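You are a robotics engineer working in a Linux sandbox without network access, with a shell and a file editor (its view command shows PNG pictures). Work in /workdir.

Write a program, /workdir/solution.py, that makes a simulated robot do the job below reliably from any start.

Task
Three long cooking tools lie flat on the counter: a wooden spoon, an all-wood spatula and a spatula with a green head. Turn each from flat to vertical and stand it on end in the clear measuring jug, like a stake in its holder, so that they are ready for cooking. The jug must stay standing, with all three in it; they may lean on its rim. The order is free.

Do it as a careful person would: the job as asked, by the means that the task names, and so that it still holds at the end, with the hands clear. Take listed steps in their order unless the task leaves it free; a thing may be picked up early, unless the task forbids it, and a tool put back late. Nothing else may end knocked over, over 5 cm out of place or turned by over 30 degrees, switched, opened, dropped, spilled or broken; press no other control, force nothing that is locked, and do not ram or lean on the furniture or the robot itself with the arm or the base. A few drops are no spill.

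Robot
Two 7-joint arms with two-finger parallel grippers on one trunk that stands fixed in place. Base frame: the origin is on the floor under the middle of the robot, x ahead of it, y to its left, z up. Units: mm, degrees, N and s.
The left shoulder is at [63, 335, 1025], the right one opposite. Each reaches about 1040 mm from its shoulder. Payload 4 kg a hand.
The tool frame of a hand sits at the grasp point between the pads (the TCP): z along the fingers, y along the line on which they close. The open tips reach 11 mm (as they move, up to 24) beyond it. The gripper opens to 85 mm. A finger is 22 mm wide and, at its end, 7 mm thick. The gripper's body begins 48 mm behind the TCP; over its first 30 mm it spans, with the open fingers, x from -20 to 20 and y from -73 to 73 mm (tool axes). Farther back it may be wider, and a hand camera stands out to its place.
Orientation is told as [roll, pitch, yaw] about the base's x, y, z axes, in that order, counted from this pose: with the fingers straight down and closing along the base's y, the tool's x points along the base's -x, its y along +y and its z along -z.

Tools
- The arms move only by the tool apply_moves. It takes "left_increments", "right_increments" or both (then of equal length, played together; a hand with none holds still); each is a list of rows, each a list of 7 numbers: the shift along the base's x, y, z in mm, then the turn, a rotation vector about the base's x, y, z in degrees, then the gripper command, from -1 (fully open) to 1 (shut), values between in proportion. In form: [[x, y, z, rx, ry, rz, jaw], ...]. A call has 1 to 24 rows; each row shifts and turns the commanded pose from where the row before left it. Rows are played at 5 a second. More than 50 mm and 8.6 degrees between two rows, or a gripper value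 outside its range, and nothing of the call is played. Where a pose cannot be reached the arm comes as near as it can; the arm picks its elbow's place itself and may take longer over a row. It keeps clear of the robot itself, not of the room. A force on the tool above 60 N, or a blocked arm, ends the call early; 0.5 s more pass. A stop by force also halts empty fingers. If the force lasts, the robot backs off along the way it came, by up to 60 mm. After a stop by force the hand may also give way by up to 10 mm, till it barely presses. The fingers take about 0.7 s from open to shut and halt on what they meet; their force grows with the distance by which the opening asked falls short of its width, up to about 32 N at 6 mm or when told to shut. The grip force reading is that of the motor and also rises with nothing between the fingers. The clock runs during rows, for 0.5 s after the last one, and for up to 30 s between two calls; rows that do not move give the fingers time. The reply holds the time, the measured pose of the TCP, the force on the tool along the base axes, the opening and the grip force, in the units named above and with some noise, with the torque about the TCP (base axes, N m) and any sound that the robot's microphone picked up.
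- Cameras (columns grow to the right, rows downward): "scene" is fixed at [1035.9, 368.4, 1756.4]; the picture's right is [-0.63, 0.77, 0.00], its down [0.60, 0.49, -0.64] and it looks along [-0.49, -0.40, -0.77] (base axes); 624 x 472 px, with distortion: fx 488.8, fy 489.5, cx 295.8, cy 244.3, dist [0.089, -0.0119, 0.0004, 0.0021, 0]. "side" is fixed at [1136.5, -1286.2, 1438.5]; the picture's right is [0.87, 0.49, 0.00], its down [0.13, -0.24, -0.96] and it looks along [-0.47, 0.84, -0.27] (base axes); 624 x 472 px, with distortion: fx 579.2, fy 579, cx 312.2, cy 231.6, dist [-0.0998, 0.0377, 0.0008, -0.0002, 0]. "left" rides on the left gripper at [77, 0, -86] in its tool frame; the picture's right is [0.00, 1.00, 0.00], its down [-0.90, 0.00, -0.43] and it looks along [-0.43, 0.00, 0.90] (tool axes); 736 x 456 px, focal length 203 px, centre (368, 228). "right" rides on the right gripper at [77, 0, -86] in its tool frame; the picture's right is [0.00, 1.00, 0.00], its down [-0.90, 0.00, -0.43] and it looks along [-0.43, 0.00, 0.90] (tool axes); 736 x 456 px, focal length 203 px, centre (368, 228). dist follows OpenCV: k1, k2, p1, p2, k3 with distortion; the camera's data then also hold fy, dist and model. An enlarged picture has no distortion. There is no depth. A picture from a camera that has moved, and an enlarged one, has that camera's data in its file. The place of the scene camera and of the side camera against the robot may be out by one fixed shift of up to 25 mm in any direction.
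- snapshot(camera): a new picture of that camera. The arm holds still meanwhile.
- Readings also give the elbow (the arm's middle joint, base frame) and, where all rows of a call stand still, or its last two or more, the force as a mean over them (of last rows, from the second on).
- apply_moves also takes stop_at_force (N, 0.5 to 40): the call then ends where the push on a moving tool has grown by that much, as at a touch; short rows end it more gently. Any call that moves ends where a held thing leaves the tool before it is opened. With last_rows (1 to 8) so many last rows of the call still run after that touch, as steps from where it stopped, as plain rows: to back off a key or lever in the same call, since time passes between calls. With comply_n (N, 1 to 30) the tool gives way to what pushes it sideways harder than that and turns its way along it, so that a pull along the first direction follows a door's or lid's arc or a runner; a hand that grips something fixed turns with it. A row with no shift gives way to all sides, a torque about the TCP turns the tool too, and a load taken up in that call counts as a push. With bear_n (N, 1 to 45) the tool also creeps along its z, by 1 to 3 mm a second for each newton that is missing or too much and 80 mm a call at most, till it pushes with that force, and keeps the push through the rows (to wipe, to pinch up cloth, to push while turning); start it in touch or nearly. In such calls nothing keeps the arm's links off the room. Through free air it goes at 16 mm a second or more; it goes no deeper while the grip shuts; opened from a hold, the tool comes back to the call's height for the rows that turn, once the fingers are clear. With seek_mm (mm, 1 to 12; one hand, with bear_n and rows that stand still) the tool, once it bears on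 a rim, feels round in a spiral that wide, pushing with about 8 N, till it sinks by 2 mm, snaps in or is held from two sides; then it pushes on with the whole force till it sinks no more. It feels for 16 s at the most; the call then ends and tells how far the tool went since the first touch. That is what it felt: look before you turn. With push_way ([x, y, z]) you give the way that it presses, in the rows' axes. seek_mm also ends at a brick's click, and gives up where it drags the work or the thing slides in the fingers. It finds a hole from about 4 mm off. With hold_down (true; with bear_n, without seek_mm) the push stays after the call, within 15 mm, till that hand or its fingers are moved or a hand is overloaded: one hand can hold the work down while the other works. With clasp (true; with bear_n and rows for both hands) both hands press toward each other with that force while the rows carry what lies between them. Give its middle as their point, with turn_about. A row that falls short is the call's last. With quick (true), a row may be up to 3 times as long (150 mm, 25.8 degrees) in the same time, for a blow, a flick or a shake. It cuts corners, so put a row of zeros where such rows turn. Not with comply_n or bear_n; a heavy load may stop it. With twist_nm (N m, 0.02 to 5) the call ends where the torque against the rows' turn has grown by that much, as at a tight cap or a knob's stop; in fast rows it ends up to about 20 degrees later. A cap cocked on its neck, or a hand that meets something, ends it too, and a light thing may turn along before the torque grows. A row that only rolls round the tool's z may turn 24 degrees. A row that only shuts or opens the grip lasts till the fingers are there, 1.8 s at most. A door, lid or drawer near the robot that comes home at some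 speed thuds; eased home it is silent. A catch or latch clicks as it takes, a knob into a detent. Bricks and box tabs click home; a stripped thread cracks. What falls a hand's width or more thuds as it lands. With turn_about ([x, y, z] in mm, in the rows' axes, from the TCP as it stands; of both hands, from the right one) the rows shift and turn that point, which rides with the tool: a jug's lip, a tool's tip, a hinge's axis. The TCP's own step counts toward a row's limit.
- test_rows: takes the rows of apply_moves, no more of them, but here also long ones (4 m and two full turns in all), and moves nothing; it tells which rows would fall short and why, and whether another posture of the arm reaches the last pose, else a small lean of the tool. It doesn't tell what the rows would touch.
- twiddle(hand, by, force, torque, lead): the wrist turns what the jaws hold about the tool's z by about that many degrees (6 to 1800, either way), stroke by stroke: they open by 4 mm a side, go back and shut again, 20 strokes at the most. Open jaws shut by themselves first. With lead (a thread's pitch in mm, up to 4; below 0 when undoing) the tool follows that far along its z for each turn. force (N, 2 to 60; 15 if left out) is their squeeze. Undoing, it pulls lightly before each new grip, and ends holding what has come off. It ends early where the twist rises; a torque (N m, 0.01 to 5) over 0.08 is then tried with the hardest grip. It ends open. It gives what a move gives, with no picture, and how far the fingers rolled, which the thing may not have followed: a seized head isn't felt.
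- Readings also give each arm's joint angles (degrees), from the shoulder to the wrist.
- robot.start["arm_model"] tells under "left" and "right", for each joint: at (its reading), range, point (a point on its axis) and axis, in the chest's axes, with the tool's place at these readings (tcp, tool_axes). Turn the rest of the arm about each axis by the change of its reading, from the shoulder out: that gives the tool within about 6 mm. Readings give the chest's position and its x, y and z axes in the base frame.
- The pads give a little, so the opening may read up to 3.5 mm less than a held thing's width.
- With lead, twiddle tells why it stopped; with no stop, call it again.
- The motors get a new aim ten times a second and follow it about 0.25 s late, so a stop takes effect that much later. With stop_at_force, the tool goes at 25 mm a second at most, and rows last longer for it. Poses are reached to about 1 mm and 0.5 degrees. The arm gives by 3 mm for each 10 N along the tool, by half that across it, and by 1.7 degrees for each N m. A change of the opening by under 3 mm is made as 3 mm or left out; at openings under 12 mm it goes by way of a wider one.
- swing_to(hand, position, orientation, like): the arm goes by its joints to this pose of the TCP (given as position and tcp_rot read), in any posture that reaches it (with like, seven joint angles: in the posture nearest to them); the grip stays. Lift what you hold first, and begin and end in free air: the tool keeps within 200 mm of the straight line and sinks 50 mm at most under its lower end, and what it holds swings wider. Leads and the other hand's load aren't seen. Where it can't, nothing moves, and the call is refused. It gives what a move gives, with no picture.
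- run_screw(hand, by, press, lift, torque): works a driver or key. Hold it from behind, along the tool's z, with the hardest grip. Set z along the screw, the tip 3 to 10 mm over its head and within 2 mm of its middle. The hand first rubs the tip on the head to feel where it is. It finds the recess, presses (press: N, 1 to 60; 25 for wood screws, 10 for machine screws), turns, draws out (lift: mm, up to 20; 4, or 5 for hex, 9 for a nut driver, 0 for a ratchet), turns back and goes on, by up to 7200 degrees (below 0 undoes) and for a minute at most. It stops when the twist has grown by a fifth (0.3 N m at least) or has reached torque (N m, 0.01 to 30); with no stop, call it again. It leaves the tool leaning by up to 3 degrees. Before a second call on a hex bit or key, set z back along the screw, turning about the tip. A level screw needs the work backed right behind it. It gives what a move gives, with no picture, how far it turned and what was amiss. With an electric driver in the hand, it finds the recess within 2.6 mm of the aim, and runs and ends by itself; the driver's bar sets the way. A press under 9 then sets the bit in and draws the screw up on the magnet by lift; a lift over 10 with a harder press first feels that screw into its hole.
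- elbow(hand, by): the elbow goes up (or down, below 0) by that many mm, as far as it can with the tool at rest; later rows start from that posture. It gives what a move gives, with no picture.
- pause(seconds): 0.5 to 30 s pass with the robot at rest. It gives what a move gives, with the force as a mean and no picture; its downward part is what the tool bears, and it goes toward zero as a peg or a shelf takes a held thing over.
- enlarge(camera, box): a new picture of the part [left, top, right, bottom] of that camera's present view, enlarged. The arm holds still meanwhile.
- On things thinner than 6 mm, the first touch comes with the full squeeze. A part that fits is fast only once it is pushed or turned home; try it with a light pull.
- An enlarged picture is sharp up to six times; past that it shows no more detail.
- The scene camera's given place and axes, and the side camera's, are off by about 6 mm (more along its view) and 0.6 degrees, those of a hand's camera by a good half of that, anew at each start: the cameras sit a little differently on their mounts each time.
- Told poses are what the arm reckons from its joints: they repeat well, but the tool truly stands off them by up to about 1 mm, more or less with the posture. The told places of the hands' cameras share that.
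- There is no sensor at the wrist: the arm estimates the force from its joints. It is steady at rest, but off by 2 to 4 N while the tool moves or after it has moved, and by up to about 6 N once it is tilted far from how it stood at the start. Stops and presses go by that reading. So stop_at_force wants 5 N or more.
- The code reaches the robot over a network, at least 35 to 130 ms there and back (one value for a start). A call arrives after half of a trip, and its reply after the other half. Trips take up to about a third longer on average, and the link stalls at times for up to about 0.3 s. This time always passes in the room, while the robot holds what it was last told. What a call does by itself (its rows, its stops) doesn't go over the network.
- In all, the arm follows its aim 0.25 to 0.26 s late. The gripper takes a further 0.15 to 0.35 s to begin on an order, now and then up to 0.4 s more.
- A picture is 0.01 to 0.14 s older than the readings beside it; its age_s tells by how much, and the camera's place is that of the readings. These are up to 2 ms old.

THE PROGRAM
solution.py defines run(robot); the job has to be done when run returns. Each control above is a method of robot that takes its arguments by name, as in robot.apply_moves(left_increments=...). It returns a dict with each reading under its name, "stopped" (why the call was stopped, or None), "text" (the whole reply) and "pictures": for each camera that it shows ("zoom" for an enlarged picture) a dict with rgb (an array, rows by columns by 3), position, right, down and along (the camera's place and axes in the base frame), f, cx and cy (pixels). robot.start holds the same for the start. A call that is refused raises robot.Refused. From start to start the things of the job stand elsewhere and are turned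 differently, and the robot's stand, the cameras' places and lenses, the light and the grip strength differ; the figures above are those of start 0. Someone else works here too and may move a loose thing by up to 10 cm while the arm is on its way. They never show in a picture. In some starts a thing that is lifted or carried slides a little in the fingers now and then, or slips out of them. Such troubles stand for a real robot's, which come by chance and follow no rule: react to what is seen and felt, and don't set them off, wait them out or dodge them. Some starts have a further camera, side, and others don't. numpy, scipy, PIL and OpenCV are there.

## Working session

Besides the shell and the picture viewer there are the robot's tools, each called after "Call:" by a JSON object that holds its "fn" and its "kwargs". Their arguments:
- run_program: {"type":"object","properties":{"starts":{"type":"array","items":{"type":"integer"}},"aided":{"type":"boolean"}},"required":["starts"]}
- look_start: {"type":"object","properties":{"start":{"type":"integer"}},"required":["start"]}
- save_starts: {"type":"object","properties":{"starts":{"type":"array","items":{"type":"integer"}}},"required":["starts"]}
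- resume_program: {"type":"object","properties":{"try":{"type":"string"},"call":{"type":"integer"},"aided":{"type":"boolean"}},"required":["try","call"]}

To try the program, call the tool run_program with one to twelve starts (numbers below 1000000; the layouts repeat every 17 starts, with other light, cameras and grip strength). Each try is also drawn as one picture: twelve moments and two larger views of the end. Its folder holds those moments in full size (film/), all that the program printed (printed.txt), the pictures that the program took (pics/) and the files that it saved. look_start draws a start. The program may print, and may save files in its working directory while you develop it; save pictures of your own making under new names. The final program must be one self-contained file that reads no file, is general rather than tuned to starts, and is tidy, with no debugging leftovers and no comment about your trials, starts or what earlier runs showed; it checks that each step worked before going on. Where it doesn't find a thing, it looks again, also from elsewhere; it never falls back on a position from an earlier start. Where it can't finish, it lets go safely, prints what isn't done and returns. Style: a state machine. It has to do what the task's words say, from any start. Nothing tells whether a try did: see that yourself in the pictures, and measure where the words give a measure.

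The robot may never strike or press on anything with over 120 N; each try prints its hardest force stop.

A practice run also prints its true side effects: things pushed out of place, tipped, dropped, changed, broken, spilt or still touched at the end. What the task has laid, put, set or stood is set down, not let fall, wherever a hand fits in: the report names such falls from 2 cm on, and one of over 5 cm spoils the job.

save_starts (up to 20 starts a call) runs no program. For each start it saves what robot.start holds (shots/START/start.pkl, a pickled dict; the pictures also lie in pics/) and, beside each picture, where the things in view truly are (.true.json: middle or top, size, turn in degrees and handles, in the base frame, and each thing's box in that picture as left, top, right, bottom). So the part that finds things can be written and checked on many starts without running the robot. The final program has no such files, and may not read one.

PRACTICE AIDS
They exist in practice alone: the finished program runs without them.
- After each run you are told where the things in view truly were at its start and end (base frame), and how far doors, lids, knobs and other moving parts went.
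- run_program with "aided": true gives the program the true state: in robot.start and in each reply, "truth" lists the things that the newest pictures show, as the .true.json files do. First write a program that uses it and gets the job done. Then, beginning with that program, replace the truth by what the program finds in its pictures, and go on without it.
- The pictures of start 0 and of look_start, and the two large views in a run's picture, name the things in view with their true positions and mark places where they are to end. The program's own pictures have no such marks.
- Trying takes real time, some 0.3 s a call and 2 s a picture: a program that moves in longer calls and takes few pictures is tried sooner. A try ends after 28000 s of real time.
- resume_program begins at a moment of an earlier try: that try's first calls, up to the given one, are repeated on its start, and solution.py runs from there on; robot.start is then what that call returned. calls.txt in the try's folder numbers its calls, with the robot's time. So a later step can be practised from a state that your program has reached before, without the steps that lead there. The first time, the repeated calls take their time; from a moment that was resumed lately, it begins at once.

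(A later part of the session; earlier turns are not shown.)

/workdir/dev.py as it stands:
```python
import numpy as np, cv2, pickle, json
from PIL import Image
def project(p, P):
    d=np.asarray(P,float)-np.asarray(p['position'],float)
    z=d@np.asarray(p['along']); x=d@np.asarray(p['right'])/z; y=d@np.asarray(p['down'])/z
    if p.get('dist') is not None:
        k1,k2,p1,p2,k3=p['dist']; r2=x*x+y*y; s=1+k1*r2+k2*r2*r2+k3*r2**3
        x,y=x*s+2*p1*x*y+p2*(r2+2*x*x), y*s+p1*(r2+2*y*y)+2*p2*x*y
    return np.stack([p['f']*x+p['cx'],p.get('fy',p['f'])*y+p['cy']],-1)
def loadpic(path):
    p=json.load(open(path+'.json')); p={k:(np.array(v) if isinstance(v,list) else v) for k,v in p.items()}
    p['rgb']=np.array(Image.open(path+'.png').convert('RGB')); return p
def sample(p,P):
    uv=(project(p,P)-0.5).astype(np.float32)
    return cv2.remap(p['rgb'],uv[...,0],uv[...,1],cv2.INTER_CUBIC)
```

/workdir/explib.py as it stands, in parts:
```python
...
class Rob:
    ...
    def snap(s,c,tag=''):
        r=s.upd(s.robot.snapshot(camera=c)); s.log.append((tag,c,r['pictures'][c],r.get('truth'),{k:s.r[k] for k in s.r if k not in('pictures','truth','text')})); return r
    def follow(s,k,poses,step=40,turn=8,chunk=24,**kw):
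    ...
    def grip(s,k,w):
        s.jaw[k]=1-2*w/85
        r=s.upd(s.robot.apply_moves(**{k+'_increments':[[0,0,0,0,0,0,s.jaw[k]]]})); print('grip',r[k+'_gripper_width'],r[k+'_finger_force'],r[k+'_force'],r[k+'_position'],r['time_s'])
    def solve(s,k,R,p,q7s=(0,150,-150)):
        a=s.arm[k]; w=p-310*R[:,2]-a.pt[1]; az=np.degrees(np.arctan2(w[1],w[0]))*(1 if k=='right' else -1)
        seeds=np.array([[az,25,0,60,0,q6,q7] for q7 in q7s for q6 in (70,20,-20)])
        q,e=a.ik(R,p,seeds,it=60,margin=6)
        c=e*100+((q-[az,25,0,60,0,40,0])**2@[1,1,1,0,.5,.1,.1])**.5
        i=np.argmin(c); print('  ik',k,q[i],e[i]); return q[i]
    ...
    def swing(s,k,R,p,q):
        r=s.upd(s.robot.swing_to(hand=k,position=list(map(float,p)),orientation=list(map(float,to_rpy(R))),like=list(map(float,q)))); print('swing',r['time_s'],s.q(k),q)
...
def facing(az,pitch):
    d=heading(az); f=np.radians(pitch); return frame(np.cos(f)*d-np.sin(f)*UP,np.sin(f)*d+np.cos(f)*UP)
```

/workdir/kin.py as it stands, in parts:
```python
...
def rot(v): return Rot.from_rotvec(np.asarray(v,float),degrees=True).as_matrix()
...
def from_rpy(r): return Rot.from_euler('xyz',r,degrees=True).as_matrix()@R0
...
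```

Call:
{"fn": "run_program", "kwargs": {"starts": [10,7,6,12], "aided": true}}

```text
start 10: the program ran to its end; ended at 142 s after 106 calls; force stops 0; side effects: none; picture: runs/005_start10/film.png
truly, at the start (base frame, mm): wooden spoon middle [701.0, -174.0, 923.0], turned -12.0 degrees; measuring jug top [744.0, 156.0, 919.0], turned -179.0 degrees; wooden spatula middle [717.0, -60.0, 921.0], turned 0.0 degrees; silicone spatula middle [717.0, 50.0, 921.0], turned 0.0 degrees; measuring jug middle [729.0, 156.0, 987.0], turned -179.0 degrees; rear left burner knob middle [505.0, -385.0, 837.0], turned to 0.0 degrees (shut 0.0, open 180.0)
truly, at the end (base frame, mm): wooden spoon middle [701.0, -174.0, 923.0], turned -12.0 degrees; measuring jug top [744.0, 156.0, 919.0], turned -179.0 degrees; wooden spatula middle [717.0, -60.0, 921.0], turned 0.0 degrees; silicone spatula middle [713.0, 43.0, 921.0], turned 0.0 degrees; measuring jug middle [729.0, 156.0, 987.0], turned -179.0 degrees; utensil drawer middle [762.0, 41.0, 753.0], slid to 0.0 (shut 0.0, open 360.0); olive oil bottle middle [954.0, -75.0, 1041.0], turned 12.0 degrees; burner grate middle [666.0, -518.0, 931.0], turned -9.0 degrees; rear left burner knob middle [505.0, -385.0, 837.0], turned to 0.0 degrees (shut 0.0, open 180.0); front left burner knob middle [505.0, -465.0, 837.0], turned to 0.0 degrees (shut 0.0, open 180.0); oil pourer middle [954.0, -75.0, 1189.0], turned 12.0 degrees; canola oil bottle middle [965.0, -147.0, 1041.0], turned 12.0 degrees; paper towel roll middle [1021.0, 81.0, 1068.0], turned 0.0 degrees; oil pourer middle [965.0, -147.0, 1189.0], turned 12.0 degrees; oven knob middle [505.0, -615.0, 837.0], turned to 0.0 degrees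 (shut 0.0, open 270.0); paper towel holder middle [1019.0, 82.0, 1081.0], turned 0.0 degrees
truly, parts that move: rear left burner knob turns from 0 (shut) to 180 (open) degrees: 0 at the start, 0 to 0 on the way, 0 at the end; front left burner knob turns from 0 (shut) to 180 (open) degrees: 0 at the start, 0 to 0 on the way, 0 at the end; oven knob turns from 0 (shut) to 270 (open) degrees: 0 at the start, 0 to 0 on the way, 0 at the end; utensil drawer slides from 0 (shut) to 360 (open) mm: 0 at the start, 0 to 0 on the way, 0 at the end
.0]
  h 70 [714.0, 45.0, 921.0]
  h 40 [714.0, 45.0, 921.0]
  h 10 [714.0, 45.0, 921.0]
STOPPED stopped in row 9 (left hand): the force on the tool changed by as much as was asked; the commanded pose now lies on the row's line, as far along as the tool got
touch z 938.7 planned 941.2455160266293 [714.0, 45.0, 921.0]
grip 16.4 38.8 [-0.1, 1.9, -0.5] [703.3, 44.8, 940.8] 104.0
    t 104.0 tcp z 940.8 centre in hand [-7.1 -1.7 21.4] tilt 3 z [913.0, 930.0] w 16.4 38.8
    t 104.7 tcp z 954.4 centre in hand [-8.  -1.4 21.1] tilt 3 z [927.0, 943.0] w 16.4 39.0
    t 105.7 tcp z 972.0 centre in hand [-7.8 -0.9 20.7] tilt 4 z [943.0, 962.0] w 16.4 38.7
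    t 106.7 tcp z 1000.6 centre in hand [-7.4 -0.9 21.2] tilt 3 z [973.0, 989.0] w 16.4 38.8
    t 108.0 tcp z 1040.6 centre in hand [-7.9 -0.9 21.4] tilt 3 z [1012.0, 1030.0] w 16.4 38.4
    t 109.2 tcp z 1059.3 centre in hand [-7.4 -1.5 21. ] tilt 3 z [1031.0, 1049.0] w 16.4 38.9
    t 112.8 tcp z 1060.2 centre in hand [-7.6 -1.6 20.9] tilt 3 z [1031.0, 1050.0] w 16.4 38.6
    t 114.7 tcp z 945.2 centre in hand [-6.  -1.9 22.7] tilt 4 z [911.0, 938.0] w 16.0 38.2
grip 40.0 0.0 [1.1, 1.6, 1.6] [704.0, 45.0, 942.0] 115.8
===== 235 5 [713.0, 44.0, 921.0] 0.0
  h 130 [713.0, 44.0, 921.0]
  h 100 [713.0, 44.0, 921.0]
  h 70 [713.0, 44.0, 921.0]
  h 40 [713.0, 44.0, 921.0]
  h 10 [713.0, 44.0, 921.0]
STOPPED stopped in row 9 (left hand): the force on the tool changed by as much as was asked; the commanded pose now lies on the row's line, as far along as the tool got
touch z 937.9 planned 940.5673859244262 [713.0, 44.0, 921.0]
grip 16.7 38.9 [-0.3, 1.9, 0.6] [610.1, 44.3, 939.9] 128.1
    t 128.1 tcp z 939.9 centre in hand [-101.9   -0.9   27.9] tilt 1 z [915.0, 928.0] w 16.7 38.9
    t 129.1 tcp z 954.9 centre in hand [-101.9   -1.3   28.1] tilt 5 z [927.0, 945.0] w 16.4 38.7
    t 130.1 tcp z 970.0 centre in hand [-101.6   -1.7   28.1] tilt 4 z [942.0, 960.0] w 16.0 38.0
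    t 131.1 tcp z 999.8 centre in hand [-101.9   -1.4   27.8] tilt 4 z [971.0, 990.0] w 16.4 39.4
    t 132.5 tcp z 1040.4 centre in hand [-101.8   -1.8   27.6] tilt 4 z [1012.0, 1031.0] w 17.3 38.7
    t 133.5 tcp z 1069.5 centre in hand [-101.5   -1.2   28.5] tilt 4 z [1041.0, 1060.0] w 17.3 39.3
    t 137.1 tcp z 1069.2 centre in hand [-101.7   -1.3   28.2] tilt 4 z [1041.0, 1060.0] w 16.0 38.3
    t 139.1 tcp z 942.5 centre in hand [-101.7   -1.1   28.3] tilt 4 z [914.0, 933.0] w 16.0 37.6
grip 40.3 0.1 [-1.1, 1.4, 2.7] [609.2, 43.6, 942.4] 140.4

start 7: the program ran to its end; ended at 143 s after 110 calls; force stops 0; side effects: none; picture: runs/005_start7/film.png
truly, at the start (base frame, mm): wooden spoon middle [636.0, -220.0, 923.0], turned 0.0 degrees; measuring jug top [617.0, 126.0, 919.0], turned 76.0 degrees; wooden spatula middle [636.0, -110.0, 921.0], turned 0.0 degrees; silicone spatula middle [636.0, 0.0, 921.0], turned 0.0 degrees; measuring jug middle [620.0, 140.0, 987.0], turned 76.0 degrees; rear left burner knob middle [455.0, -435.0, 837.0], turned to 0.0 degrees (shut 0.0, open 180.0); front left burner knob middle [455.0, -515.0, 837.0], turned to 0.0 degrees (shut 0.0, open 180.0)
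truly, at the end (base frame, mm): wooden spoon middle [636.0, -220.0, 923.0], turned 0.0 degrees; measuring jug top [614.0, 134.0, 919.0], turned 72.0 degrees; wooden spatula middle [636.0, -110.0, 921.0], turned 0.0 degrees; silicone spatula middle [635.0, 0.0, 921.0], turned 0.0 degrees; measuring jug middle [619.0, 148.0, 987.0], turned 72.0 degrees; burner grate middle [616.0, -568.0, 931.0], turned -9.0 degrees; rear left burner knob middle [455.0, -435.0, 837.0], turned to 0.0 degrees (shut 0.0, open 180.0); utensil drawer middle [712.0, -9.0, 753.0], slid to 0.0 (shut 0.0, open 360.0); olive oil bottle middle [873.0, -125.0, 1041.0], turned 12.0 degrees; front left burner knob middle [455.0, -515.0, 837.0], turned to 0.0 degrees (shut 0.0, open 180.0); oil pourer middle [873.0, -125.0, 1189.0], turned 12.0 degrees; canola oil bottle middle [884.0, -197.0, 1041.0], turned 12.0 degrees; paper towel roll middle [940.0, 31.0, 1068.0], turned 0.0 degrees; paper towel holder middle [938.0, 32.0, 1081.0], turned 0.0 degrees; oil pourer middle [884.0, -197.0, 1189.0], turned 12.0 degrees; oven knob middle [455.0, -665.0, 837.0], turned to 0.0 degrees (shut 0.0, open 270.0)
truly, parts that move: rear left burner knob turns from 0 (shut) to 180 (open) degrees: 0 at the start, 0 to 0 on the way, 0 at the end; front left burner knob turns from 0 (shut) to 180 (open) degrees: 0 at the start, 0 to 0 on the way, 0 at the end; oven knob turns from 0 (shut) to 270 (open) degrees: 0 at the start, 0 to 0 on the way, 0 at the end; utensil drawer slides from 0 (shut) to 360 (open) mm: 0 at the start, 0 to 0 on the way, 0 at the end
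 0.0, 921.0]
  h 70 [635.0, 0.0, 921.0]
  h 40 [635.0, 0.0, 921.0]
  h 10 [635.0, 0.0, 921.0]
STOPPED stopped in row 9 (left hand): the force on the tool changed by as much as was asked; the commanded pose now lies on the row's line, as far along as the tool got
touch z 939.1 planned 941.2455160266293 [635.0, 0.0, 921.0]
grip 16.4 35.7 [0.8, -0.4, -0.3] [625.1, -0.2, 941.2] 107.7
    t 107.7 tcp z 941.2 centre in hand [-6.2  0.3 21.6] tilt 1 z [914.0, 928.0] w 16.4 35.7
    t 108.6 tcp z 955.0 centre in hand [-6.6 -0.2 21.5] tilt 1 z [929.0, 942.0] w 16.4 36.5
    t 109.6 tcp z 972.5 centre in hand [-7.   0.4 21.1] tilt 1 z [946.0, 960.0] w 16.4 36.0
    t 110.6 tcp z 1000.5 centre in hand [-7.1 -0.3 21. ] tilt 1 z [974.0, 988.0] w 16.4 35.6
    t 111.7 tcp z 1040.2 centre in hand [-7.4  0.1 20.8] tilt 1 z [1013.0, 1028.0] w 16.4 36.4
    t 112.9 tcp z 1072.3 centre in hand [-7.1 -0.3 20.8] tilt 1 z [1045.0, 1060.0] w 16.4 35.8
    t 116.5 tcp z 1071.8 centre in hand [-6.9 -0.5 21.3] tilt 1 z [1045.0, 1059.0] w 16.4 36.1
    t 118.4 tcp z 942.9 centre in hand [-6.7  0.  21.4] tilt 1 z [916.0, 930.0] w 16.4 36.1
grip 40.0 0.0 [-1.2, 0.9, 0.0] [624.6, 0.1, 943.0] 119.6
===== 235 5 [635.0, 0.0, 921.0] 0.0
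  h 130 [635.0, 0.0, 921.0]
  h 100 [635.0, 0.0, 921.0]
  h 70 [635.0, 0.0, 921.0]
  h 40 [635.0, 0.0, 921.0]
  h 10 [635.0, 0.0, 921.0]
STOPPED stopped in row 8 (left hand): the force on the tool changed by as much as was asked; the commanded pose now lies on the row's line, as far along as the tool got
touch z 938.3 planned 940.5673859244262 [635.0, 0.0, 921.0]
grip 17.3 36.5 [-0.6, -0.5, -0.8] [531.3, 0.2, 940.6] 130.1
    t 130.1 tcp z 940.6 centre in hand [-101.6    0.6   28.6] tilt 0 z [915.0, 928.0] w 17.3 36.5
    t 130.8 tcp z 954.2 centre in hand [-100.9    0.5   27.7] tilt 0 z [928.0, 942.0] w 16.4 35.9
    t 131.8 tcp z 971.6 centre in hand [-101.7   -0.    27.9] tilt 0 z [946.0, 960.0] w 16.4 35.5
    t 132.8 tcp z 999.9 centre in hand [-101.    -0.4   28.2] tilt 1 z [974.0, 989.0] w 16.4 35.5
    t 133.9 tcp z 1040.1 centre in hand [-101.1   -0.2   27.8] tilt 0 z [1014.0, 1027.0] w 16.4 34.9
    t 135.1 tcp z 1069.8 centre in hand [-101.6    0.1   28.6] tilt 0 z [1044.0, 1057.0] w 17.3 36.5
    t 138.7 tcp z 1069.7 centre in hand [-101.4   -0.    28.5] tilt 0 z [1044.0, 1057.0] w 17.3 36.0
    t 140.6 tcp z 942.6 centre in hand [-101.2    0.4   27.9] tilt 0 z [917.0, 931.0] w 17.3 36.1
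grip 40.3 0.0 [-1.5, -1.1, 1.0] [531.7, -0.1, 943.7] 141.8

start 6: the program ran to its end; ended at 146 s after 108 calls; force stops 0; side effects: none; picture: runs/005_start6/film.png
truly, at the start (base frame, mm): wooden spoon middle [761.0, -197.0, 923.0], turned 168.0 degrees; measuring jug top [665.0, 189.0, 919.0], turned 32.0 degrees; wooden spatula middle [716.0, -60.0, 921.0], turned 0.0 degrees; silicone spatula middle [735.0, 41.0, 921.0], turned -4.0 degrees; measuring jug middle [677.0, 197.0, 987.0], turned 32.0 degrees; rear left burner knob middle [505.0, -385.0, 837.0], turned to 0.0 degrees (shut 0.0, open 180.0)
truly, at the end (base frame, mm): wooden spoon middle [761.0, -197.0, 923.0], turned 168.0 degrees; measuring jug top [665.0, 189.0, 919.0], turned 32.0 degrees; wooden spatula middle [716.0, -60.0, 921.0], turned 0.0 degrees; silicone spatula middle [704.0, 47.0, 921.0], turned -4.0 degrees; measuring jug middle [677.0, 197.0, 987.0], turned 32.0 degrees; utensil drawer middle [762.0, 41.0, 753.0], slid to 0.0 (shut 0.0, open 360.0); burner grate middle [666.0, -518.0, 931.0], turned -9.0 degrees; rear left burner knob middle [505.0, -385.0, 837.0], turned to 0.0 degrees (shut 0.0, open 180.0); front left burner knob middle [505.0, -465.0, 837.0], turned to 0.0 degrees (shut 0.0, open 180.0); olive oil bottle middle [953.0, -75.0, 1041.0], turned 12.0 degrees; oil pourer middle [953.0, -75.0, 1189.0], turned 12.0 degrees; oven knob middle [505.0, -615.0, 837.0], turned to 0.0 degrees (shut 0.0, open 270.0); canola oil bottle middle [964.0, -147.0, 1041.0], turned 12.0 degrees; paper towel roll middle [1020.0, 81.0, 1068.0], turned 0.0 degrees; paper towel holder middle [1018.0, 82.0, 1081.0], turned 0.0 degrees; oil pourer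 middle [964.0, -147.0, 1189.0], turned 12.0 degrees
truly, parts that move: rear left burner knob turns from 0 (shut) to 180 (open) degrees: 0 at the start, 0 to 0 on the way, 0 at the end; front left burner knob turns from 0 (shut) to 180 (open) degrees: 0 at the start, 0 to 0 on the way, 0 at the end; oven knob turns from 0 (shut) to 270 (open) degrees: 0 at the start, 0 to 0 on the way, 0 at the end; utensil drawer slides from 0 (shut) to 360 (open) mm: 0 at the start, 0 to 0 on the way, 0 at the end
]
  h 70 [704.0, 47.0, 921.0]
  h 40 [704.0, 47.0, 921.0]
  h 10 [704.0, 47.0, 921.0]
STOPPED stopped in row 9 (left hand): the force on the tool changed by as much as was asked; the commanded pose now lies on the row's line, as far along as the tool got
touch z 937.8 planned 941.2455160266293 [704.0, 47.0, 921.0]
grip 16.3 35.3 [-0.5, 0.4, -0.5] [693.9, 48.1, 940.3] 107.4
    t 107.4 tcp z 940.3 centre in hand [-6.5  0.7 20.8] tilt 0 z [915.0, 928.0] w 16.3 35.3
    t 108.2 tcp z 953.9 centre in hand [-6.7  0.5 20.4] tilt 1 z [928.0, 942.0] w 16.3 34.6
    t 109.2 tcp z 969.5 centre in hand [-6.3  0.1 19.9] tilt 0 z [944.0, 957.0] w 16.3 34.9
    t 110.7 tcp z 1001.7 centre in hand [-5.8  0.9 20. ] tilt 0 z [976.0, 990.0] w 16.3 34.7
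    t 111.8 tcp z 1037.9 centre in hand [-6.  -0.  20.2] tilt 1 z [1011.0, 1027.0] w 16.3 34.7
    t 113.1 tcp z 1070.6 centre in hand [-6.1  0.  20. ] tilt 0 z [1045.0, 1058.0] w 16.3 34.9
    t 116.6 tcp z 1070.2 centre in hand [-5.6  0.7 20.5] tilt 0 z [1045.0, 1058.0] w 16.3 34.5
    t 118.7 tcp z 942.9 centre in hand [-6.6  1.  20.4] tilt 1 z [917.0, 931.0] w 16.3 34.7
grip 40.0 0.0 [0.7, -0.7, 1.2] [693.8, 48.1, 942.4] 120.1
===== 235 5 [703.0, 48.0, 921.0] -4.0
  h 130 [703.0, 48.0, 921.0]
  h 100 [703.0, 48.0, 921.0]
  h 70 [703.0, 48.0, 921.0]
  h 40 [703.0, 48.0, 921.0]
  h 10 [703.0, 48.0, 921.0]
STOPPED stopped in row 10 (left hand): the force on the tool changed by as much as was asked; the commanded pose now lies on the row's line, as far along as the tool got
touch z 937.4 planned 940.5673859244262 [703.0, 48.0, 921.0]
grip 16.8 34.8 [0.7, 0.7, 1.9] [599.3, 55.6, 939.4] 131.9
    t 131.9 tcp z 939.4 centre in hand [-102.     0.2   27. ] tilt 0 z [915.0, 928.0] w 16.8 34.8
    t 132.9 tcp z 954.3 centre in hand [-101.5   -0.5   26.4] tilt 1 z [929.0, 944.0] w 17.2 34.8
    t 133.9 tcp z 969.2 centre in hand [-102.1    0.1   27. ] tilt 0 z [945.0, 958.0] w 16.3 34.4
    t 135.1 tcp z 999.3 centre in hand [-101.9    0.6   26.6] tilt 0 z [975.0, 989.0] w 16.8 34.5
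    t 136.3 tcp z 1039.8 centre in hand [-101.5    0.1   26.9] tilt 0 z [1015.0, 1030.0] w 17.2 35.1
    t 137.4 tcp z 1068.5 centre in hand [-102.     0.4   26.3] tilt 0 z [1044.0, 1057.0] w 16.8 34.5
    t 141.0 tcp z 1069.1 centre in hand [-102.1    0.5   27.1] tilt 0 z [1045.0, 1058.0] w 16.8 34.8
    t 143.0 tcp z 941.2 centre in hand [-102.     0.7   27. ] tilt 0 z [917.0, 930.0] w 16.8 34.8
grip 40.0 0.1 [1.2, 1.4, -0.9] [599.9, 55.4, 942.5] 144.2

start 12: the program ran to its end; ended at 139 s after 107 calls; force stops 0; side effects: none; picture: runs/005_start12/film.png
truly, at the start (base frame, mm): wooden spoon middle [672.0, -149.0, 923.0], turned -176.0 degrees; measuring jug top [607.0, 198.0, 919.0], turned 113.0 degrees; wooden spatula middle [633.0, -60.0, 921.0], turned 0.0 degrees; silicone spatula middle [633.0, 50.0, 921.0], turned 0.0 degrees; oven knob middle [455.0, -615.0, 837.0], turned to 0.0 degrees (shut 0.0, open 270.0); front left burner knob middle [455.0, -465.0, 837.0], turned to 0.0 degrees (shut 0.0, open 180.0); measuring jug middle [601.0, 211.0, 987.0], turned 113.0 degrees; burner grate middle [616.0, -518.0, 931.0], turned -9.0 degrees; rear left burner knob middle [455.0, -385.0, 837.0], turned to 0.0 degrees (shut 0.0, open 180.0); front right burner knob middle [455.0, -815.0, 837.0], turned to 0.0 degrees (shut 0.0, open 180.0); burner grate middle [616.0, -842.0, 931.0], turned -14.0 degrees; rear right burner knob middle [455.0, -895.0, 837.0], turned to 0.0 degrees (shut 0.0, open 180.0)
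truly, at the end (base frame, mm): wooden spoon middle [672.0, -149.0, 923.0], turned -176.0 degrees; measuring jug top [607.0, 198.0, 919.0], turned 113.0 degrees; wooden spatula middle [633.0, -60.0, 921.0], turned 0.0 degrees; silicone spatula middle [628.0, 51.0, 921.0], turned 1.0 degrees; measuring jug middle [601.0, 211.0, 987.0], turned 113.0 degrees; burner grate middle [616.0, -518.0, 931.0], turned -9.0 degrees; rear left burner knob middle [455.0, -385.0, 837.0], turned to 0.0 degrees (shut 0.0, open 180.0); front left burner knob middle [455.0, -465.0, 837.0], turned to 0.0 degrees (shut 0.0, open 180.0); utensil drawer middle [712.0, 41.0, 753.0], slid to 0.0 (shut 0.0, open 360.0); olive oil bottle middle [870.0, -75.0, 1041.0], turned 12.0 degrees; oil pourer middle [870.0, -75.0, 1189.0], turned 12.0 degrees; canola oil bottle middle [881.0, -147.0, 1041.0], turned 12.0 degrees; oven knob middle [455.0, -615.0, 837.0], turned to 0.0 degrees (shut 0.0, open 270.0); paper towel roll middle [937.0, 81.0, 1068.0], turned 0.0 degrees; oil pourer middle [881.0, -147.0, 1189.0], turned 12.0 degrees; paper towel holder middle [935.0, 82.0, 1081.0], turned 0.0 degrees
truly, parts that move: oven knob turns from 0 (shut) to 270 (open) degrees: 0 at the start, 0 to 0 on the way, 0 at the end; front left burner knob turns from 0 (shut) to 180 (open) degrees: 0 at the start, 0 to 0 on the way, 0 at the end; rear left burner knob turns from 0 (shut) to 180 (open) degrees: 0 at the start, 0 to 0 on the way, 0 at the end; front right burner knob turns from 0 (shut) to 180 (open) degrees: 0 at the start, 0 to 0 on the way, 0 at the end; rear right burner knob turns from 0 (shut) to 180 (open) degrees: 0 at the start, 0 to 0 on the way, 0 at the end; utensil drawer slides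 from 0 (shut) to 360 (open) mm: 0 at the start, 0 to 0 on the way, 0 at the end
0] w 16.7 42.6
grip 40.5 0.1 [-2.0, -0.7, 0.1] [516.3, 48.5, 940.1] 90.8
===== 140 10 [630.0, 50.0, 921.0] 1.0
  h 130 [630.0, 50.0, 921.0]
  h 100 [630.0, 50.0, 921.0]
  h 70 [630.0, 50.0, 921.0]
  h 40 [630.0, 50.0, 921.0]
  h 10 [630.0, 50.0, 921.0]
STOPPED stopped in row 9 (left hand): the force on the tool changed by as much as was asked; the commanded pose now lies on the row's line, as far along as the tool got
touch z 938.8 planned 941.2455160266293 [630.0, 50.0, 921.0]
grip 16.3 43.0 [-3.6, 0.0, -0.5] [620.2, 49.6, 940.8] 103.1
    t 103.1 tcp z 940.8 centre in hand [-6.1 -0.8 21.2] tilt 0 z [915.0, 928.0] w 16.3 43.0
    t 104.1 tcp z 955.7 centre in hand [-6.  -0.4 21. ] tilt 1 z [929.0, 944.0] w 16.3 42.5
    t 105.0 tcp z 970.6 centre in hand [-5.6 -0.5 20.9] tilt 0 z [944.0, 958.0] w 16.3 43.1
    t 106.2 tcp z 1000.8 centre in hand [-6.1 -0.1 21.2] tilt 0 z [975.0, 988.0] w 16.3 43.1
    t 107.4 tcp z 1041.0 centre in hand [-6.4 -0.5 20.4] tilt 0 z [1015.0, 1028.0] w 16.3 43.1
    t 108.3 tcp z 1070.8 centre in hand [-6.7 -0.1 21.3] tilt 0 z [1044.0, 1058.0] w 16.3 43.2
    t 111.9 tcp z 1070.8 centre in hand [-6.6 -0.1 21.3] tilt 0 z [1044.0, 1058.0] w 16.3 42.7
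    t 113.9 tcp z 944.8 centre in hand [-5.5  0.3 21.1] tilt 4 z [912.0, 938.0] w 16.3 42.5
grip 40.1 0.1 [-1.7, -0.4, 1.3] [618.8, 49.3, 942.2] 115.1
===== 235 5 [628.0, 50.0, 921.0] 1.0
  h 130 [628.0, 50.0, 921.0]
  h 100 [628.0, 50.0, 921.0]
  h 70 [628.0, 50.0, 921.0]
  h 40 [628.0, 50.0, 921.0]
  h 10 [628.0, 50.0, 921.0]
touch z 937.4 planned 940.5673859244262 [628.0, 50.0, 921.0]
grip 16.7 42.9 [-1.6, -1.8, 6.6] [525.2, 49.0, 939.3] 125.5
    t 125.5 tcp z 939.3 centre in hand [-101.6   -0.6   28.2] tilt 0 z [915.0, 928.0] w 16.7 42.9
    t 126.4 tcp z 951.6 centre in hand [-101.3   -0.3   28. ] tilt 1 z [924.0, 941.0] w 17.3 42.4
    t 127.4 tcp z 968.9 centre in hand [-101.6   -0.9   28. ] tilt 0 z [943.0, 958.0] w 16.3 42.9
    t 128.6 tcp z 1000.1 centre in hand [-101.    -0.7   27.8] tilt 1 z [973.0, 989.0] w 16.7 43.3
    t 129.7 tcp z 1038.5 centre in hand [-100.7   -0.7   28.2] tilt 4 z [1009.0, 1029.0] w 16.7 42.8
    t 130.9 tcp z 1070.2 centre in hand [-101.5   -0.7   28. ] tilt 4 z [1041.0, 1060.0] w 16.7 42.7
    t 134.4 tcp z 1069.7 centre in hand [-101.3   -0.6   28.5] tilt 4 z [1040.0, 1060.0] w 16.7 43.7
    t 136.4 tcp z 941.2 centre in hand [-101.1   -0.9   28.5] tilt 4 z [913.0, 931.0] w 16.7 43.2
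grip 40.1 0.1 [-2.6, 0.2, 1.7] [524.8, 47.9, 941.9] 137.5
```

```bash
cd /workdir; for s in 10 6; do echo "######## $s"; grep -v 'STOPPED.*asked' runs/005_start$s/printed.txt | cut -c1-170 | head -42; done; grep -h -A1 'swing\|left the' runs/005_start{7,12}/printed.txt | grep -v '^  h'| cut -c1-150; grep -c 'left the' runs/005*/printed.txt
```

```text
######## 10
  ik right [-28.2 -10.8  -3.9  95.3 -13.5  68.2  26.2] 9.193472558100382e-13
swing 7.0 [-26.7 -10.6  -2.8  95.  -13.   68.5  25.6] [-28.2 -10.8  -3.9  95.3 -13.5  68.2  26.2]
===== 235 20 [717.0, 50.0, 921.0] 0.0
  ik left [ 34.8  29.8   4.7  65.1   8.4  68.1 147. ] 3.4954588455958154e-13
swing 9.6 [ 33.9  30.2   3.1  64.3   9.4  69.  146.4] [ 34.8  29.8   4.7  65.1   8.4  68.1 147. ]
  h 130 [717.0, 50.0, 921.0]
  h 100 [717.0, 50.0, 921.0]
  h 70 [717.0, 50.0, 921.0]
  h 40 [717.0, 50.0, 921.0]
  h 10 [717.0, 50.0, 921.0]
touch z 939.6 planned 942.0148444754442 [717.0, 50.0, 921.0]
grip 16.7 39.0 [0.1, 2.4, 1.2] [606.9, 50.7, 941.9] 19.1
    t 19.1 tcp z 941.9 centre in hand [-96.4  -0.3  57.1] tilt 1 z [915.0, 928.0] w 16.7 39.0
    t 19.9 tcp z 955.0 centre in hand [-96.8  -1.1  55.9] tilt 1 z [928.0, 942.0] w 16.7 39.0
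    t 20.9 tcp z 972.7 centre in hand [-96.4  -2.1  56.3] tilt 1 z [946.0, 960.0] w 16.7 38.6
    t 21.9 tcp z 1001.3 centre in hand [-96.1  -2.   56.8] tilt 1 z [974.0, 989.0] w 16.7 39.1
    t 23.0 tcp z 1042.3 centre in hand [-96.5  -1.4  56.1] tilt 1 z [1014.0, 1029.0] w 16.7 38.9
    t 24.0 tcp z 1071.5 centre in hand [-95.9  -1.3  56.3] tilt 1 z [1044.0, 1060.0] w 16.7 39.1
    t 27.6 tcp z 1070.5 centre in hand [-95.9  -1.3  56.3] tilt 1 z [1043.0, 1059.0] w 16.4 39.2
    t 29.6 tcp z 943.9 centre in hand [-96.4  -2.2  56.7] tilt 1 z [917.0, 931.0] w 16.7 38.9
grip 40.3 0.0 [-0.4, 1.7, 0.1] [607.7, 50.4, 944.6] 30.8
===== 235 20 [717.0, 49.0, 921.0] 0.0
  h 130 [717.0, 49.0, 921.0]
  h 100 [717.0, 49.0, 921.0]
  h 70 [717.0, 49.0, 921.0]
  h 40 [717.0, 49.0, 921.0]
  h 10 [717.0, 49.0, 921.0]
touch z 939.5 planned 942.0148444754442 [717.0, 49.0, 921.0]
grip 17.3 39.4 [1.1, 0.1, 0.2] [607.0, 48.8, 941.6] 41.3
    t 41.3 tcp z 941.6 centre in hand [-96.4  -1.   56.8] tilt 1 z [914.0, 929.0] w 17.3 39.4
    t 42.2 tcp z 955.6 centre in hand [-96.6  -1.6  56.5] tilt 1 z [928.0, 943.0] w 17.3 39.1
    t 43.2 tcp z 972.1 centre in hand [-97.1  -1.7  56.3] tilt 1 z [945.0, 961.0] w 17.3 39.1
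    t 44.2 tcp z 1001.7 centre in hand [-97.1  -1.1  56.1] tilt 2 z [974.0, 989.0] w 17.3 39.6
    t 45.4 tcp z 1041.4 centre in hand [-96.6  -1.5  55.8] tilt 1 z [1014.0, 1029.0] w 17.3 38.9
    t 46.5 tcp z 1071.9 centre in hand [-96.8  -1.9  56.6] tilt 1 z [1045.0, 1060.0] w 17.3 39.3
    t 50.1 tcp z 1071.5 centre in hand [-96.4  -2.1  56. ] tilt 1 z [1044.0, 1059.0] w 16.7 39.1
    t 52.1 tcp z 943.7 centre in hand [-96.7  -1.7  56.4] tilt 1 z [916.0, 931.0] w 17.3 39.1
grip 40.3 0.1 [1.0, -0.2, -0.4] [607.5, 49.5, 943.2] 53.5
===== 200 20 [718.0, 48.0, 921.0] 0.0
  h 130 [718.0, 48.0, 921.0]
  h 100 [718.0, 48.0, 921.0]
  h 70 [718.0, 48.0, 921.0]
######## 6
  ik right [-28.2 -10.8  -3.9  95.3 -13.6  68.2  26.2] 1.1900669020304862e-13
swing 6.9 [-27.  -10.9  -2.7  95.4 -13.5  68.2  26.1] [-28.2 -10.8  -3.9  95.3 -13.6  68.2  26.2]
===== 235 20 [735.0, 41.0, 921.0] -4.0
  ik left [ 32.2  31.7   3.1  61.9   7.5  68.5 152.5] 9.810392796673083e-14
swing 9.3 [ 30.6  31.9  -0.3  61.6   9.8  68.8 151. ] [ 32.2  31.7   3.1  61.9   7.5  68.5 152.5]
  h 130 [735.0, 41.0, 921.0]
  h 100 [735.0, 41.0, 921.0]
  h 70 [735.0, 41.0, 921.0]
  h 40 [735.0, 41.0, 921.0]
  h 10 [735.0, 41.0, 921.0]
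touch z 938.8 planned 942.0148444754442 [735.0, 41.0, 921.0]
grip 17.2 33.5 [0.0, 0.2, 4.1] [626.6, 48.8, 940.2] 19.1
    t 19.1 tcp z 940.2 centre in hand [-95.6  -0.2  55.2] tilt 0 z [915.0, 928.0] w 17.2 33.5
    t 20.1 tcp z 952.2 centre in hand [-96.4   0.4  55.1] tilt 0 z [926.0, 940.0] w 17.2 34.8
    t 21.1 tcp z 971.6 centre in hand [-95.8  -0.2  54.4] tilt 0 z [946.0, 959.0] w 16.8 33.8
    t 22.1 tcp z 1000.6 centre in hand [-95.9  -0.1  54.5] tilt 0 z [975.0, 988.0] w 17.2 33.0
    t 23.3 tcp z 1040.5 centre in hand [-96.    0.1  55. ] tilt 0 z [1015.0, 1029.0] w 17.2 34.4
    t 24.6 tcp z 1070.9 centre in hand [-95.6   0.1  55.5] tilt 1 z [1045.0, 1060.0] w 16.8 33.2
    t 28.2 tcp z 1071.2 centre in hand [-96.    0.   54.9] tilt 1 z [1046.0, 1060.0] w 16.3 34.1
    t 30.2 tcp z 943.1 centre in hand [-96.3   0.3  55.4] tilt 0 z [917.0, 931.0] w 17.2 33.8
grip 40.4 0.1 [-0.9, 0.2, 0.1] [625.8, 48.4, 943.2] 31.4
===== 235 20 [734.0, 41.0, 921.0] -4.0
  h 130 [734.0, 41.0, 921.0]
  h 100 [734.0, 41.0, 921.0]
  h 70 [734.0, 41.0, 921.0]
  h 40 [734.0, 41.0, 921.0]
  h 10 [734.0, 41.0, 921.0]
touch z 938.6 planned 942.0148444754442 [734.0, 41.0, 921.0]
grip 16.8 34.5 [-0.4, 0.8, 5.1] [625.4, 48.7, 940.2] 42.3
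    t 42.3 tcp z 940.2 centre in hand [-95.4  -1.1  55.8] tilt 0 z [915.0, 928.0] w 16.8 34.5
    t 43.4 tcp z 952.0 centre in hand [-96.   -0.6  55.4] tilt 1 z [924.0, 940.0] w 17.2 34.8
    t 44.4 tcp z 970.7 centre in hand [-96.4   0.   55.2] tilt 0 z [945.0, 958.0] w 17.2 35.2
    t 45.4 tcp z 1000.4 centre in hand [-95.6  -0.4  55.6] tilt 0 z [975.0, 988.0] w 16.8 34.4
    t 46.6 tcp z 1041.0 centre in hand [-95.9  -0.5  54.9] tilt 0 z [1014.0, 1029.0] w 17.2 34.9
    t 47.7 tcp z 1070.4 centre in hand [-96.3  -0.4  55.5] tilt 0 z [1044.0, 1058.0] w 16.8 34.6
    t 51.2 tcp z 1069.9 centre in hand [-96.1   0.4  56. ] tilt 1 z [1043.0, 1058.0] w 17.2 34.8
    t 53.3 tcp z 942.7 centre in hand [-96.1   0.3  55.7] tilt 1 z [916.0, 931.0] w 16.8 34.6
grip 40.4 0.0 [0.5, -0.3, 0.2] [624.7, 48.6, 942.8] 54.6
===== 200 20 [734.0, 42.0, 921.0] -4.0
  h 130 [734.0, 42.0, 921.0]
  h 100 [734.0, 42.0, 921.0]
  h 70 [734.0, 42.0, 921.0]
swing 6.7 [-29.4 -10.7  -4.6  95.3 -14.   68.3  26.6] [-27.9 -10.8  -3.6  95.3 -13.5  68.2  26.1]
===== 235 20 [636.0, 0.0, 921.0] 0.0
--
swing 9.4 [ 44.9  24.9   4.4  73.   11.9  67.5 135.7] [ 47.1  24.8   7.8  73.2  10.4  67.1 136.7]
--
swing 8.9 [-26.6 -11.   -2.9  95.5 -13.   67.9  25.6] [-27.9 -10.8  -3.7  95.3 -13.5  68.2  26.1]
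===== 235 20 [633.0, 50.0, 921.0] 0.0
--
swing 11.6 [ 40.3  20.2   3.7  80.1  11.5  64.2 139.3] [ 42.1  20.1   6.2  80.4  10.8  63.8 140. ]
--
STOPPED stopped in row 1 (left hand): the held thing left the tool; the commanded pose is now the measured one
    t 46.1 tcp z 1004.1 centre in hand [-69.1   0.3 113.2] tilt 0 z [915.0, 928.0] w 0.0 33.1
runs/005_start10/printed.txt:1
runs/005_start12/printed.txt:1
runs/005_start6/printed.txt:1
runs/005_start7/printed.txt:0
```

```bash
cd /workdir; for s in 10 6 12; do echo "######## $s"; grep -v 'STOPPED.*asked' runs/005_start$s/printed.txt | grep -B9 -A3 'left the' | cut -c1-170 ; grep '=====' runs/005_start$s/printed.txt; done; python3 -c "
import json
d=json.load(open('shots/6/pics/000_scene.true.json'));print(d.keys())"
```

```text
######## 10
  h 100 [718.0, 48.0, 921.0]
  h 70 [718.0, 48.0, 921.0]
  h 40 [718.0, 48.0, 921.0]
  h 10 [718.0, 48.0, 921.0]
touch z 939.3 planned 942.0148444754442 [718.0, 48.0, 921.0]
grip 16.7 39.3 [0.7, 0.7, 2.1] [643.4, 48.5, 941.8] 63.5
    t 63.5 tcp z 941.8 centre in hand [-62.9  -1.3  45.2] tilt 1 z [914.0, 928.0] w 16.7 39.3
    t 64.3 tcp z 956.0 centre in hand [-63.   -2.1  44.7] tilt 1 z [927.0, 943.0] w 16.7 38.9
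    t 65.2 tcp z 971.2 centre in hand [-63.2  -1.6  44.8] tilt 1 z [944.0, 959.0] w 17.3 38.6
STOPPED stopped in row 3 (left hand): the held thing left the tool; the commanded pose is now the measured one
    t 66.3 tcp z 1002.4 centre in hand [-37.7  -1.2 100.9] tilt 8 z [911.0, 932.0] w 0.0 27.5
grip 40.0 0.1 [1.2, 1.7, 0.4] [643.5, 47.3, 1002.4] 67.7
===== 235 30 [714.0, 46.0, 921.0] 0.0
===== 235 20 [717.0, 50.0, 921.0] 0.0
===== 235 20 [717.0, 49.0, 921.0] 0.0
===== 200 20 [718.0, 48.0, 921.0] 0.0
===== 235 30 [714.0, 46.0, 921.0] 0.0
===== 140 10 [714.0, 45.0, 921.0] 0.0
===== 235 5 [713.0, 44.0, 921.0] 0.0
######## 6
  h 40 [734.0, 43.0, 921.0]
  h 10 [734.0, 43.0, 921.0]
touch z 938.6 planned 941.9846096908266 [734.0, 43.0, 921.0]
grip 17.2 35.5 [-1.7, -0.4, 5.4] [620.5, 50.3, 939.9] 88.7
    t 88.7 tcp z 939.9 centre in hand [-88.9   1.2  73.4] tilt 1 z [915.0, 928.0] w 17.2 35.5
    t 89.7 tcp z 953.1 centre in hand [-90.1   0.4  73.1] tilt 1 z [926.0, 941.0] w 16.8 34.8
    t 90.7 tcp z 971.5 centre in hand [-89.3   0.2  73.4] tilt 0 z [946.0, 960.0] w 16.3 33.6
    t 92.0 tcp z 1000.1 centre in hand [-89.7   1.3  73.6] tilt 0 z [974.0, 988.0] w 17.2 35.0
    t 93.2 tcp z 1040.9 centre in hand [-90.    0.6  73.3] tilt 0 z [1015.0, 1029.0] w 16.3 34.3
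STOPPED stopped in row 2 (left hand): the held thing left the tool; the commanded pose is now the measured one
    t 94.2 tcp z 1070.5 centre in hand [  3.    3.3 171.1] tilt 1 z [911.0, 930.0] w 0.0 24.6
grip 40.0 0.0 [-1.0, 1.0, 0.0] [619.8, 49.8, 1070.4] 95.7
===== 140 10 [704.0, 47.0, 921.0] -4.0
===== 235 20 [735.0, 41.0, 921.0] -4.0
===== 235 20 [734.0, 41.0, 921.0] -4.0
===== 200 20 [734.0, 42.0, 921.0] -4.0
===== 235 30 [734.0, 43.0, 921.0] -4.0
===== 140 10 [704.0, 47.0, 921.0] -4.0
===== 235 5 [703.0, 48.0, 921.0] -4.0
######## 12
  h 70 [636.0, 50.0, 921.0]
  h 40 [636.0, 50.0, 921.0]
  h 10 [636.0, 50.0, 921.0]
touch z 939.3 planned 942.0148444754442 [636.0, 50.0, 921.0]
grip 16.7 42.4 [-3.0, -0.1, -0.6] [527.1, 50.3, 941.7] 42.6
    t 42.6 tcp z 941.7 centre in hand [-95.1  -0.6  57. ] tilt 0 z [915.0, 928.0] w 16.7 42.4
    t 43.5 tcp z 956.0 centre in hand [-95.   -0.2  56.3] tilt 1 z [927.0, 943.0] w 17.3 43.9
    t 44.6 tcp z 971.7 centre in hand [-86.9   0.4  73.8] tilt 8 z [910.0, 955.0] w 16.3 40.5
    t 45.6 tcp z 1001.4 centre in hand [-80.4   0.2  84.6] tilt 18 z [908.0, 989.0] w 15.6 34.9
STOPPED stopped in row 1 (left hand): the held thing left the tool; the commanded pose is now the measured one
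    t 46.1 tcp z 1004.1 centre in hand [-69.1   0.3 113.2] tilt 0 z [915.0, 928.0] w 0.0 33.1
grip 40.1 0.0 [-3.1, 0.7, -2.1] [526.6, 49.4, 1004.1] 47.4
===== 200 20 [630.0, 50.0, 921.0] 0.0
===== 235 20 [633.0, 50.0, 921.0] 0.0
===== 235 20 [636.0, 50.0, 921.0] 0.0
===== 200 20 [630.0, 50.0, 921.0] 0.0
===== 235 30 [630.0, 49.0, 921.0] 0.0
===== 140 10 [630.0, 50.0, 921.0] 1.0
===== 235 5 [628.0, 50.0, 921.0] 1.0
dict_keys(['time_s', 'things'])
```

```bash
cd /workdir; cat > exp3.py <<'E'
def run(robot):
    B=Rob(robot)
    def go(k,R,p,q7=(0,)):
        p=np.array(p,float); B.swing(k,R,p,B.solve(k,R,p,q7))
    def zoom(c,box,tag):
        r=robot.enlarge(camera=c,box=box); B.log.append((tag,'zoom',r['pictures']['zoom'],r.get('truth'),{k:B.r[k] for k in B.r if k not in('pictures','truth','text')}))
    go('left',facing(-10,0),[600,330,1330]); B.snap('left','room')
    go('right',facing(0,0),[650,-250,1300]); B.snap('right','room')
    B.grip('right',12)
    go('left',facing(-70,0),[600,120,1330]); B.snap('left','side')
    zoom('left',[250,30,620,300],'side')
    Rr=facing(0,0)@rot([0,0,90]); B.follow('right',[(Rr,np.array([650,-250,1300.]))]); zoom('left',[250,30,620,300],'top12')
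    B.grip('right',40); zoom('left',[250,30,620,300],'top40')
    B.grip('right',85); zoom('left',[250,30,620,300],'top85')
    go('left',facing(-20,0),[560,400,1250])
    go('left',facing(-65,10),[640,400,1060]); B.snap('left','jug'); zoom('left',[230,100,500,330],'jug')
    pickle.dump(B.log,open('log.pkl','wb'))
E
cat kin.py explib.py exp3.py > solution.py
```

```text
(no output)
```

Call:
{"fn": "run_program", "kwargs": {"starts": [0], "aided": true}}

```text
start 0: the program ran to its end; ended at 61 s after 18 calls; force stops 0; side effects: none; picture: runs/006_start0/film.png
truly, at the start (base frame, mm): wooden spoon middle [702.0, -208.0, 923.0], turned -176.0 degrees; measuring jug top [712.0, 219.0, 919.0], turned -155.0 degrees; wooden spatula middle [792.0, -60.0, 921.0], turned 0.0 degrees; silicone spatula middle [792.0, 50.0, 921.0], turned 0.0 degrees; oven knob middle [505.0, -615.0, 837.0], turned to 0.0 degrees (shut 0.0, open 270.0); front left burner knob middle [505.0, -465.0, 837.0], turned to 0.0 degrees (shut 0.0, open 180.0); rear left burner knob middle [505.0, -385.0, 837.0], turned to 0.0 degrees (shut 0.0, open 180.0); burner grate middle [666.0, -518.0, 931.0], turned -9.0 degrees; measuring jug middle [699.0, 213.0, 987.0], turned -155.0 degrees; front right burner knob middle [505.0, -815.0, 837.0], turned to 0.0 degrees (shut 0.0, open 180.0)
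truly, at the end (base frame, mm): wooden spoon middle [702.0, -208.0, 923.0], turned -176.0 degrees; measuring jug top [712.0, 219.0, 919.0], turned -155.0 degrees; wooden spatula middle [792.0, -60.0, 921.0], turned 0.0 degrees; silicone spatula middle [792.0, 50.0, 921.0], turned 0.0 degrees; measuring jug middle [699.0, 213.0, 987.0], turned -155.0 degrees; oil pourer middle [1040.0, -147.0, 1189.0], turned 12.0 degrees; oil pourer middle [1029.0, -75.0, 1189.0], turned 12.0 degrees
truly, parts that move: oven knob turns from 0 (shut) to 270 (open) degrees: 0 at the start, 0 to 0 on the way, 0 at the end; front left burner knob turns from 0 (shut) to 180 (open) degrees: 0 at the start, 0 to 0 on the way, 0 at the end; rear left burner knob turns from 0 (shut) to 180 (open) degrees: 0 at the start, 0 to 0 on the way, 0 at the end; front right burner knob turns from 0 (shut) to 180 (open) degrees: 0 at the start, 0 to 0 on the way, 0 at the end
  ik left [-29.6  -7.  -14.3 117.6  52.2 -32.9 -49.2] 3.480056761118125e-13
solution.py:84: UserWarning: Gimbal lock detected. Setting third angle to zero since it is not possible to uniquely determine all angles.
  p=np.array(p,float); B.swing(k,R,p,B.solve(k,R,p,q7))
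swing 10.5 [-24.8  -7.1 -10.3 117.7  51.4 -32.  -48.2] [-29.6  -7.  -14.3 117.6  52.2 -32.9 -49.2]
  ik right [ 27.    1.5  11.7 116.1 -30.7 -31.2  26.6] 2.6650075120143304e-13
swing 19.5 [ 21.6   1.4   6.4 115.9 -30.6 -30.7  26.7] [ 27.    1.5  11.7 116.1 -30.7 -31.2  26.6]
grip 12.5 0.1 [1.8, -1.0, 0.6] [649.8, -250.4, 1299.9] 21.1
  ik left [-31.2  22.4 -29.9  86.6 -84.3  70.8 107. ] 5.422105277436596e-13
swing 32.4 [-31.1  22.4 -29.8  86.8 -84.5  71.  107. ] [-31.2  22.4 -29.9  86.6 -84.3  70.8 107. ]
grip 40.3 0.0 [2.3, -1.2, 0.7] [649.8, -249.7, 1299.5] 37.0
grip 85.1 0.1 [2.3, -1.3, 0.6] [649.8, -249.6, 1299.6] 38.4
  ik left [-67.    4.9 -28.5 123.8  71.  -64.5 -46.8] 2.4397943428087056e-13
swing 49.6 [-61.2   4.4 -22.3 124.1  70.7 -64.9 -46.9] [-67.    4.9 -28.5 123.8  71.  -64.5 -46.8]
  ik left [-58.8  56.9 -43.1  76.9 -47.6  72.  116.5] 5.376972076377924e-13
swing 60.5 [-59.3  57.1 -44.   77.1 -47.   71.4 116.3] [-58.8  56.9 -43.1  76.9 -47.6  72.  116.5]
```

```bash
cd /workdir; cat > t2.py <<'E'
from dev import *
from kin import *
log=pickle.load(open('runs/006_start0/log.pkl','rb'))
tiles=[]
for tag,c,p,tr,r in log:
    if c=='zoom' and tag!='jug':
        R=from_rpy(r['right_tcp_rot']); o=np.array(r['right_position'])
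        s,t=np.meshgrid(np.arange(-360,40,.5),np.arange(120,-100,-.5))
        ax=R[:,0] if tag=='side' else R[:,1]
        im=sample(p,o+s[...,None]*R[:,2]+t[...,None]*ax).copy()
        im=(255*(im/255.)**.6).astype(np.uint8)
        for k in range(-350,40,50): im[::3,int((k+360)*2)]=(0,0,255)
        for k in range(-50,120,50): im[int((120-k)*2),::3]=(0,0,255)
        tiles.append(im)
top=np.vstack([np.hstack(tiles[:2]),np.hstack(tiles[2:4])])
rooms=[l[2]['rgb'] for l in log if l[0]=='room']+[l[2]['rgb'] for l in log if l[0]=='jug']
S=Image.new('RGB',(1600,880+912)); S.paste(Image.fromarray(top),(0,0))
for i,im in enumerate(rooms): S.paste(Image.fromarray(im),(800*(i%2),880+456*(i//2)))
S.save('pics/s.png')
E
python3 t2.py
```

```text
(no output)
```

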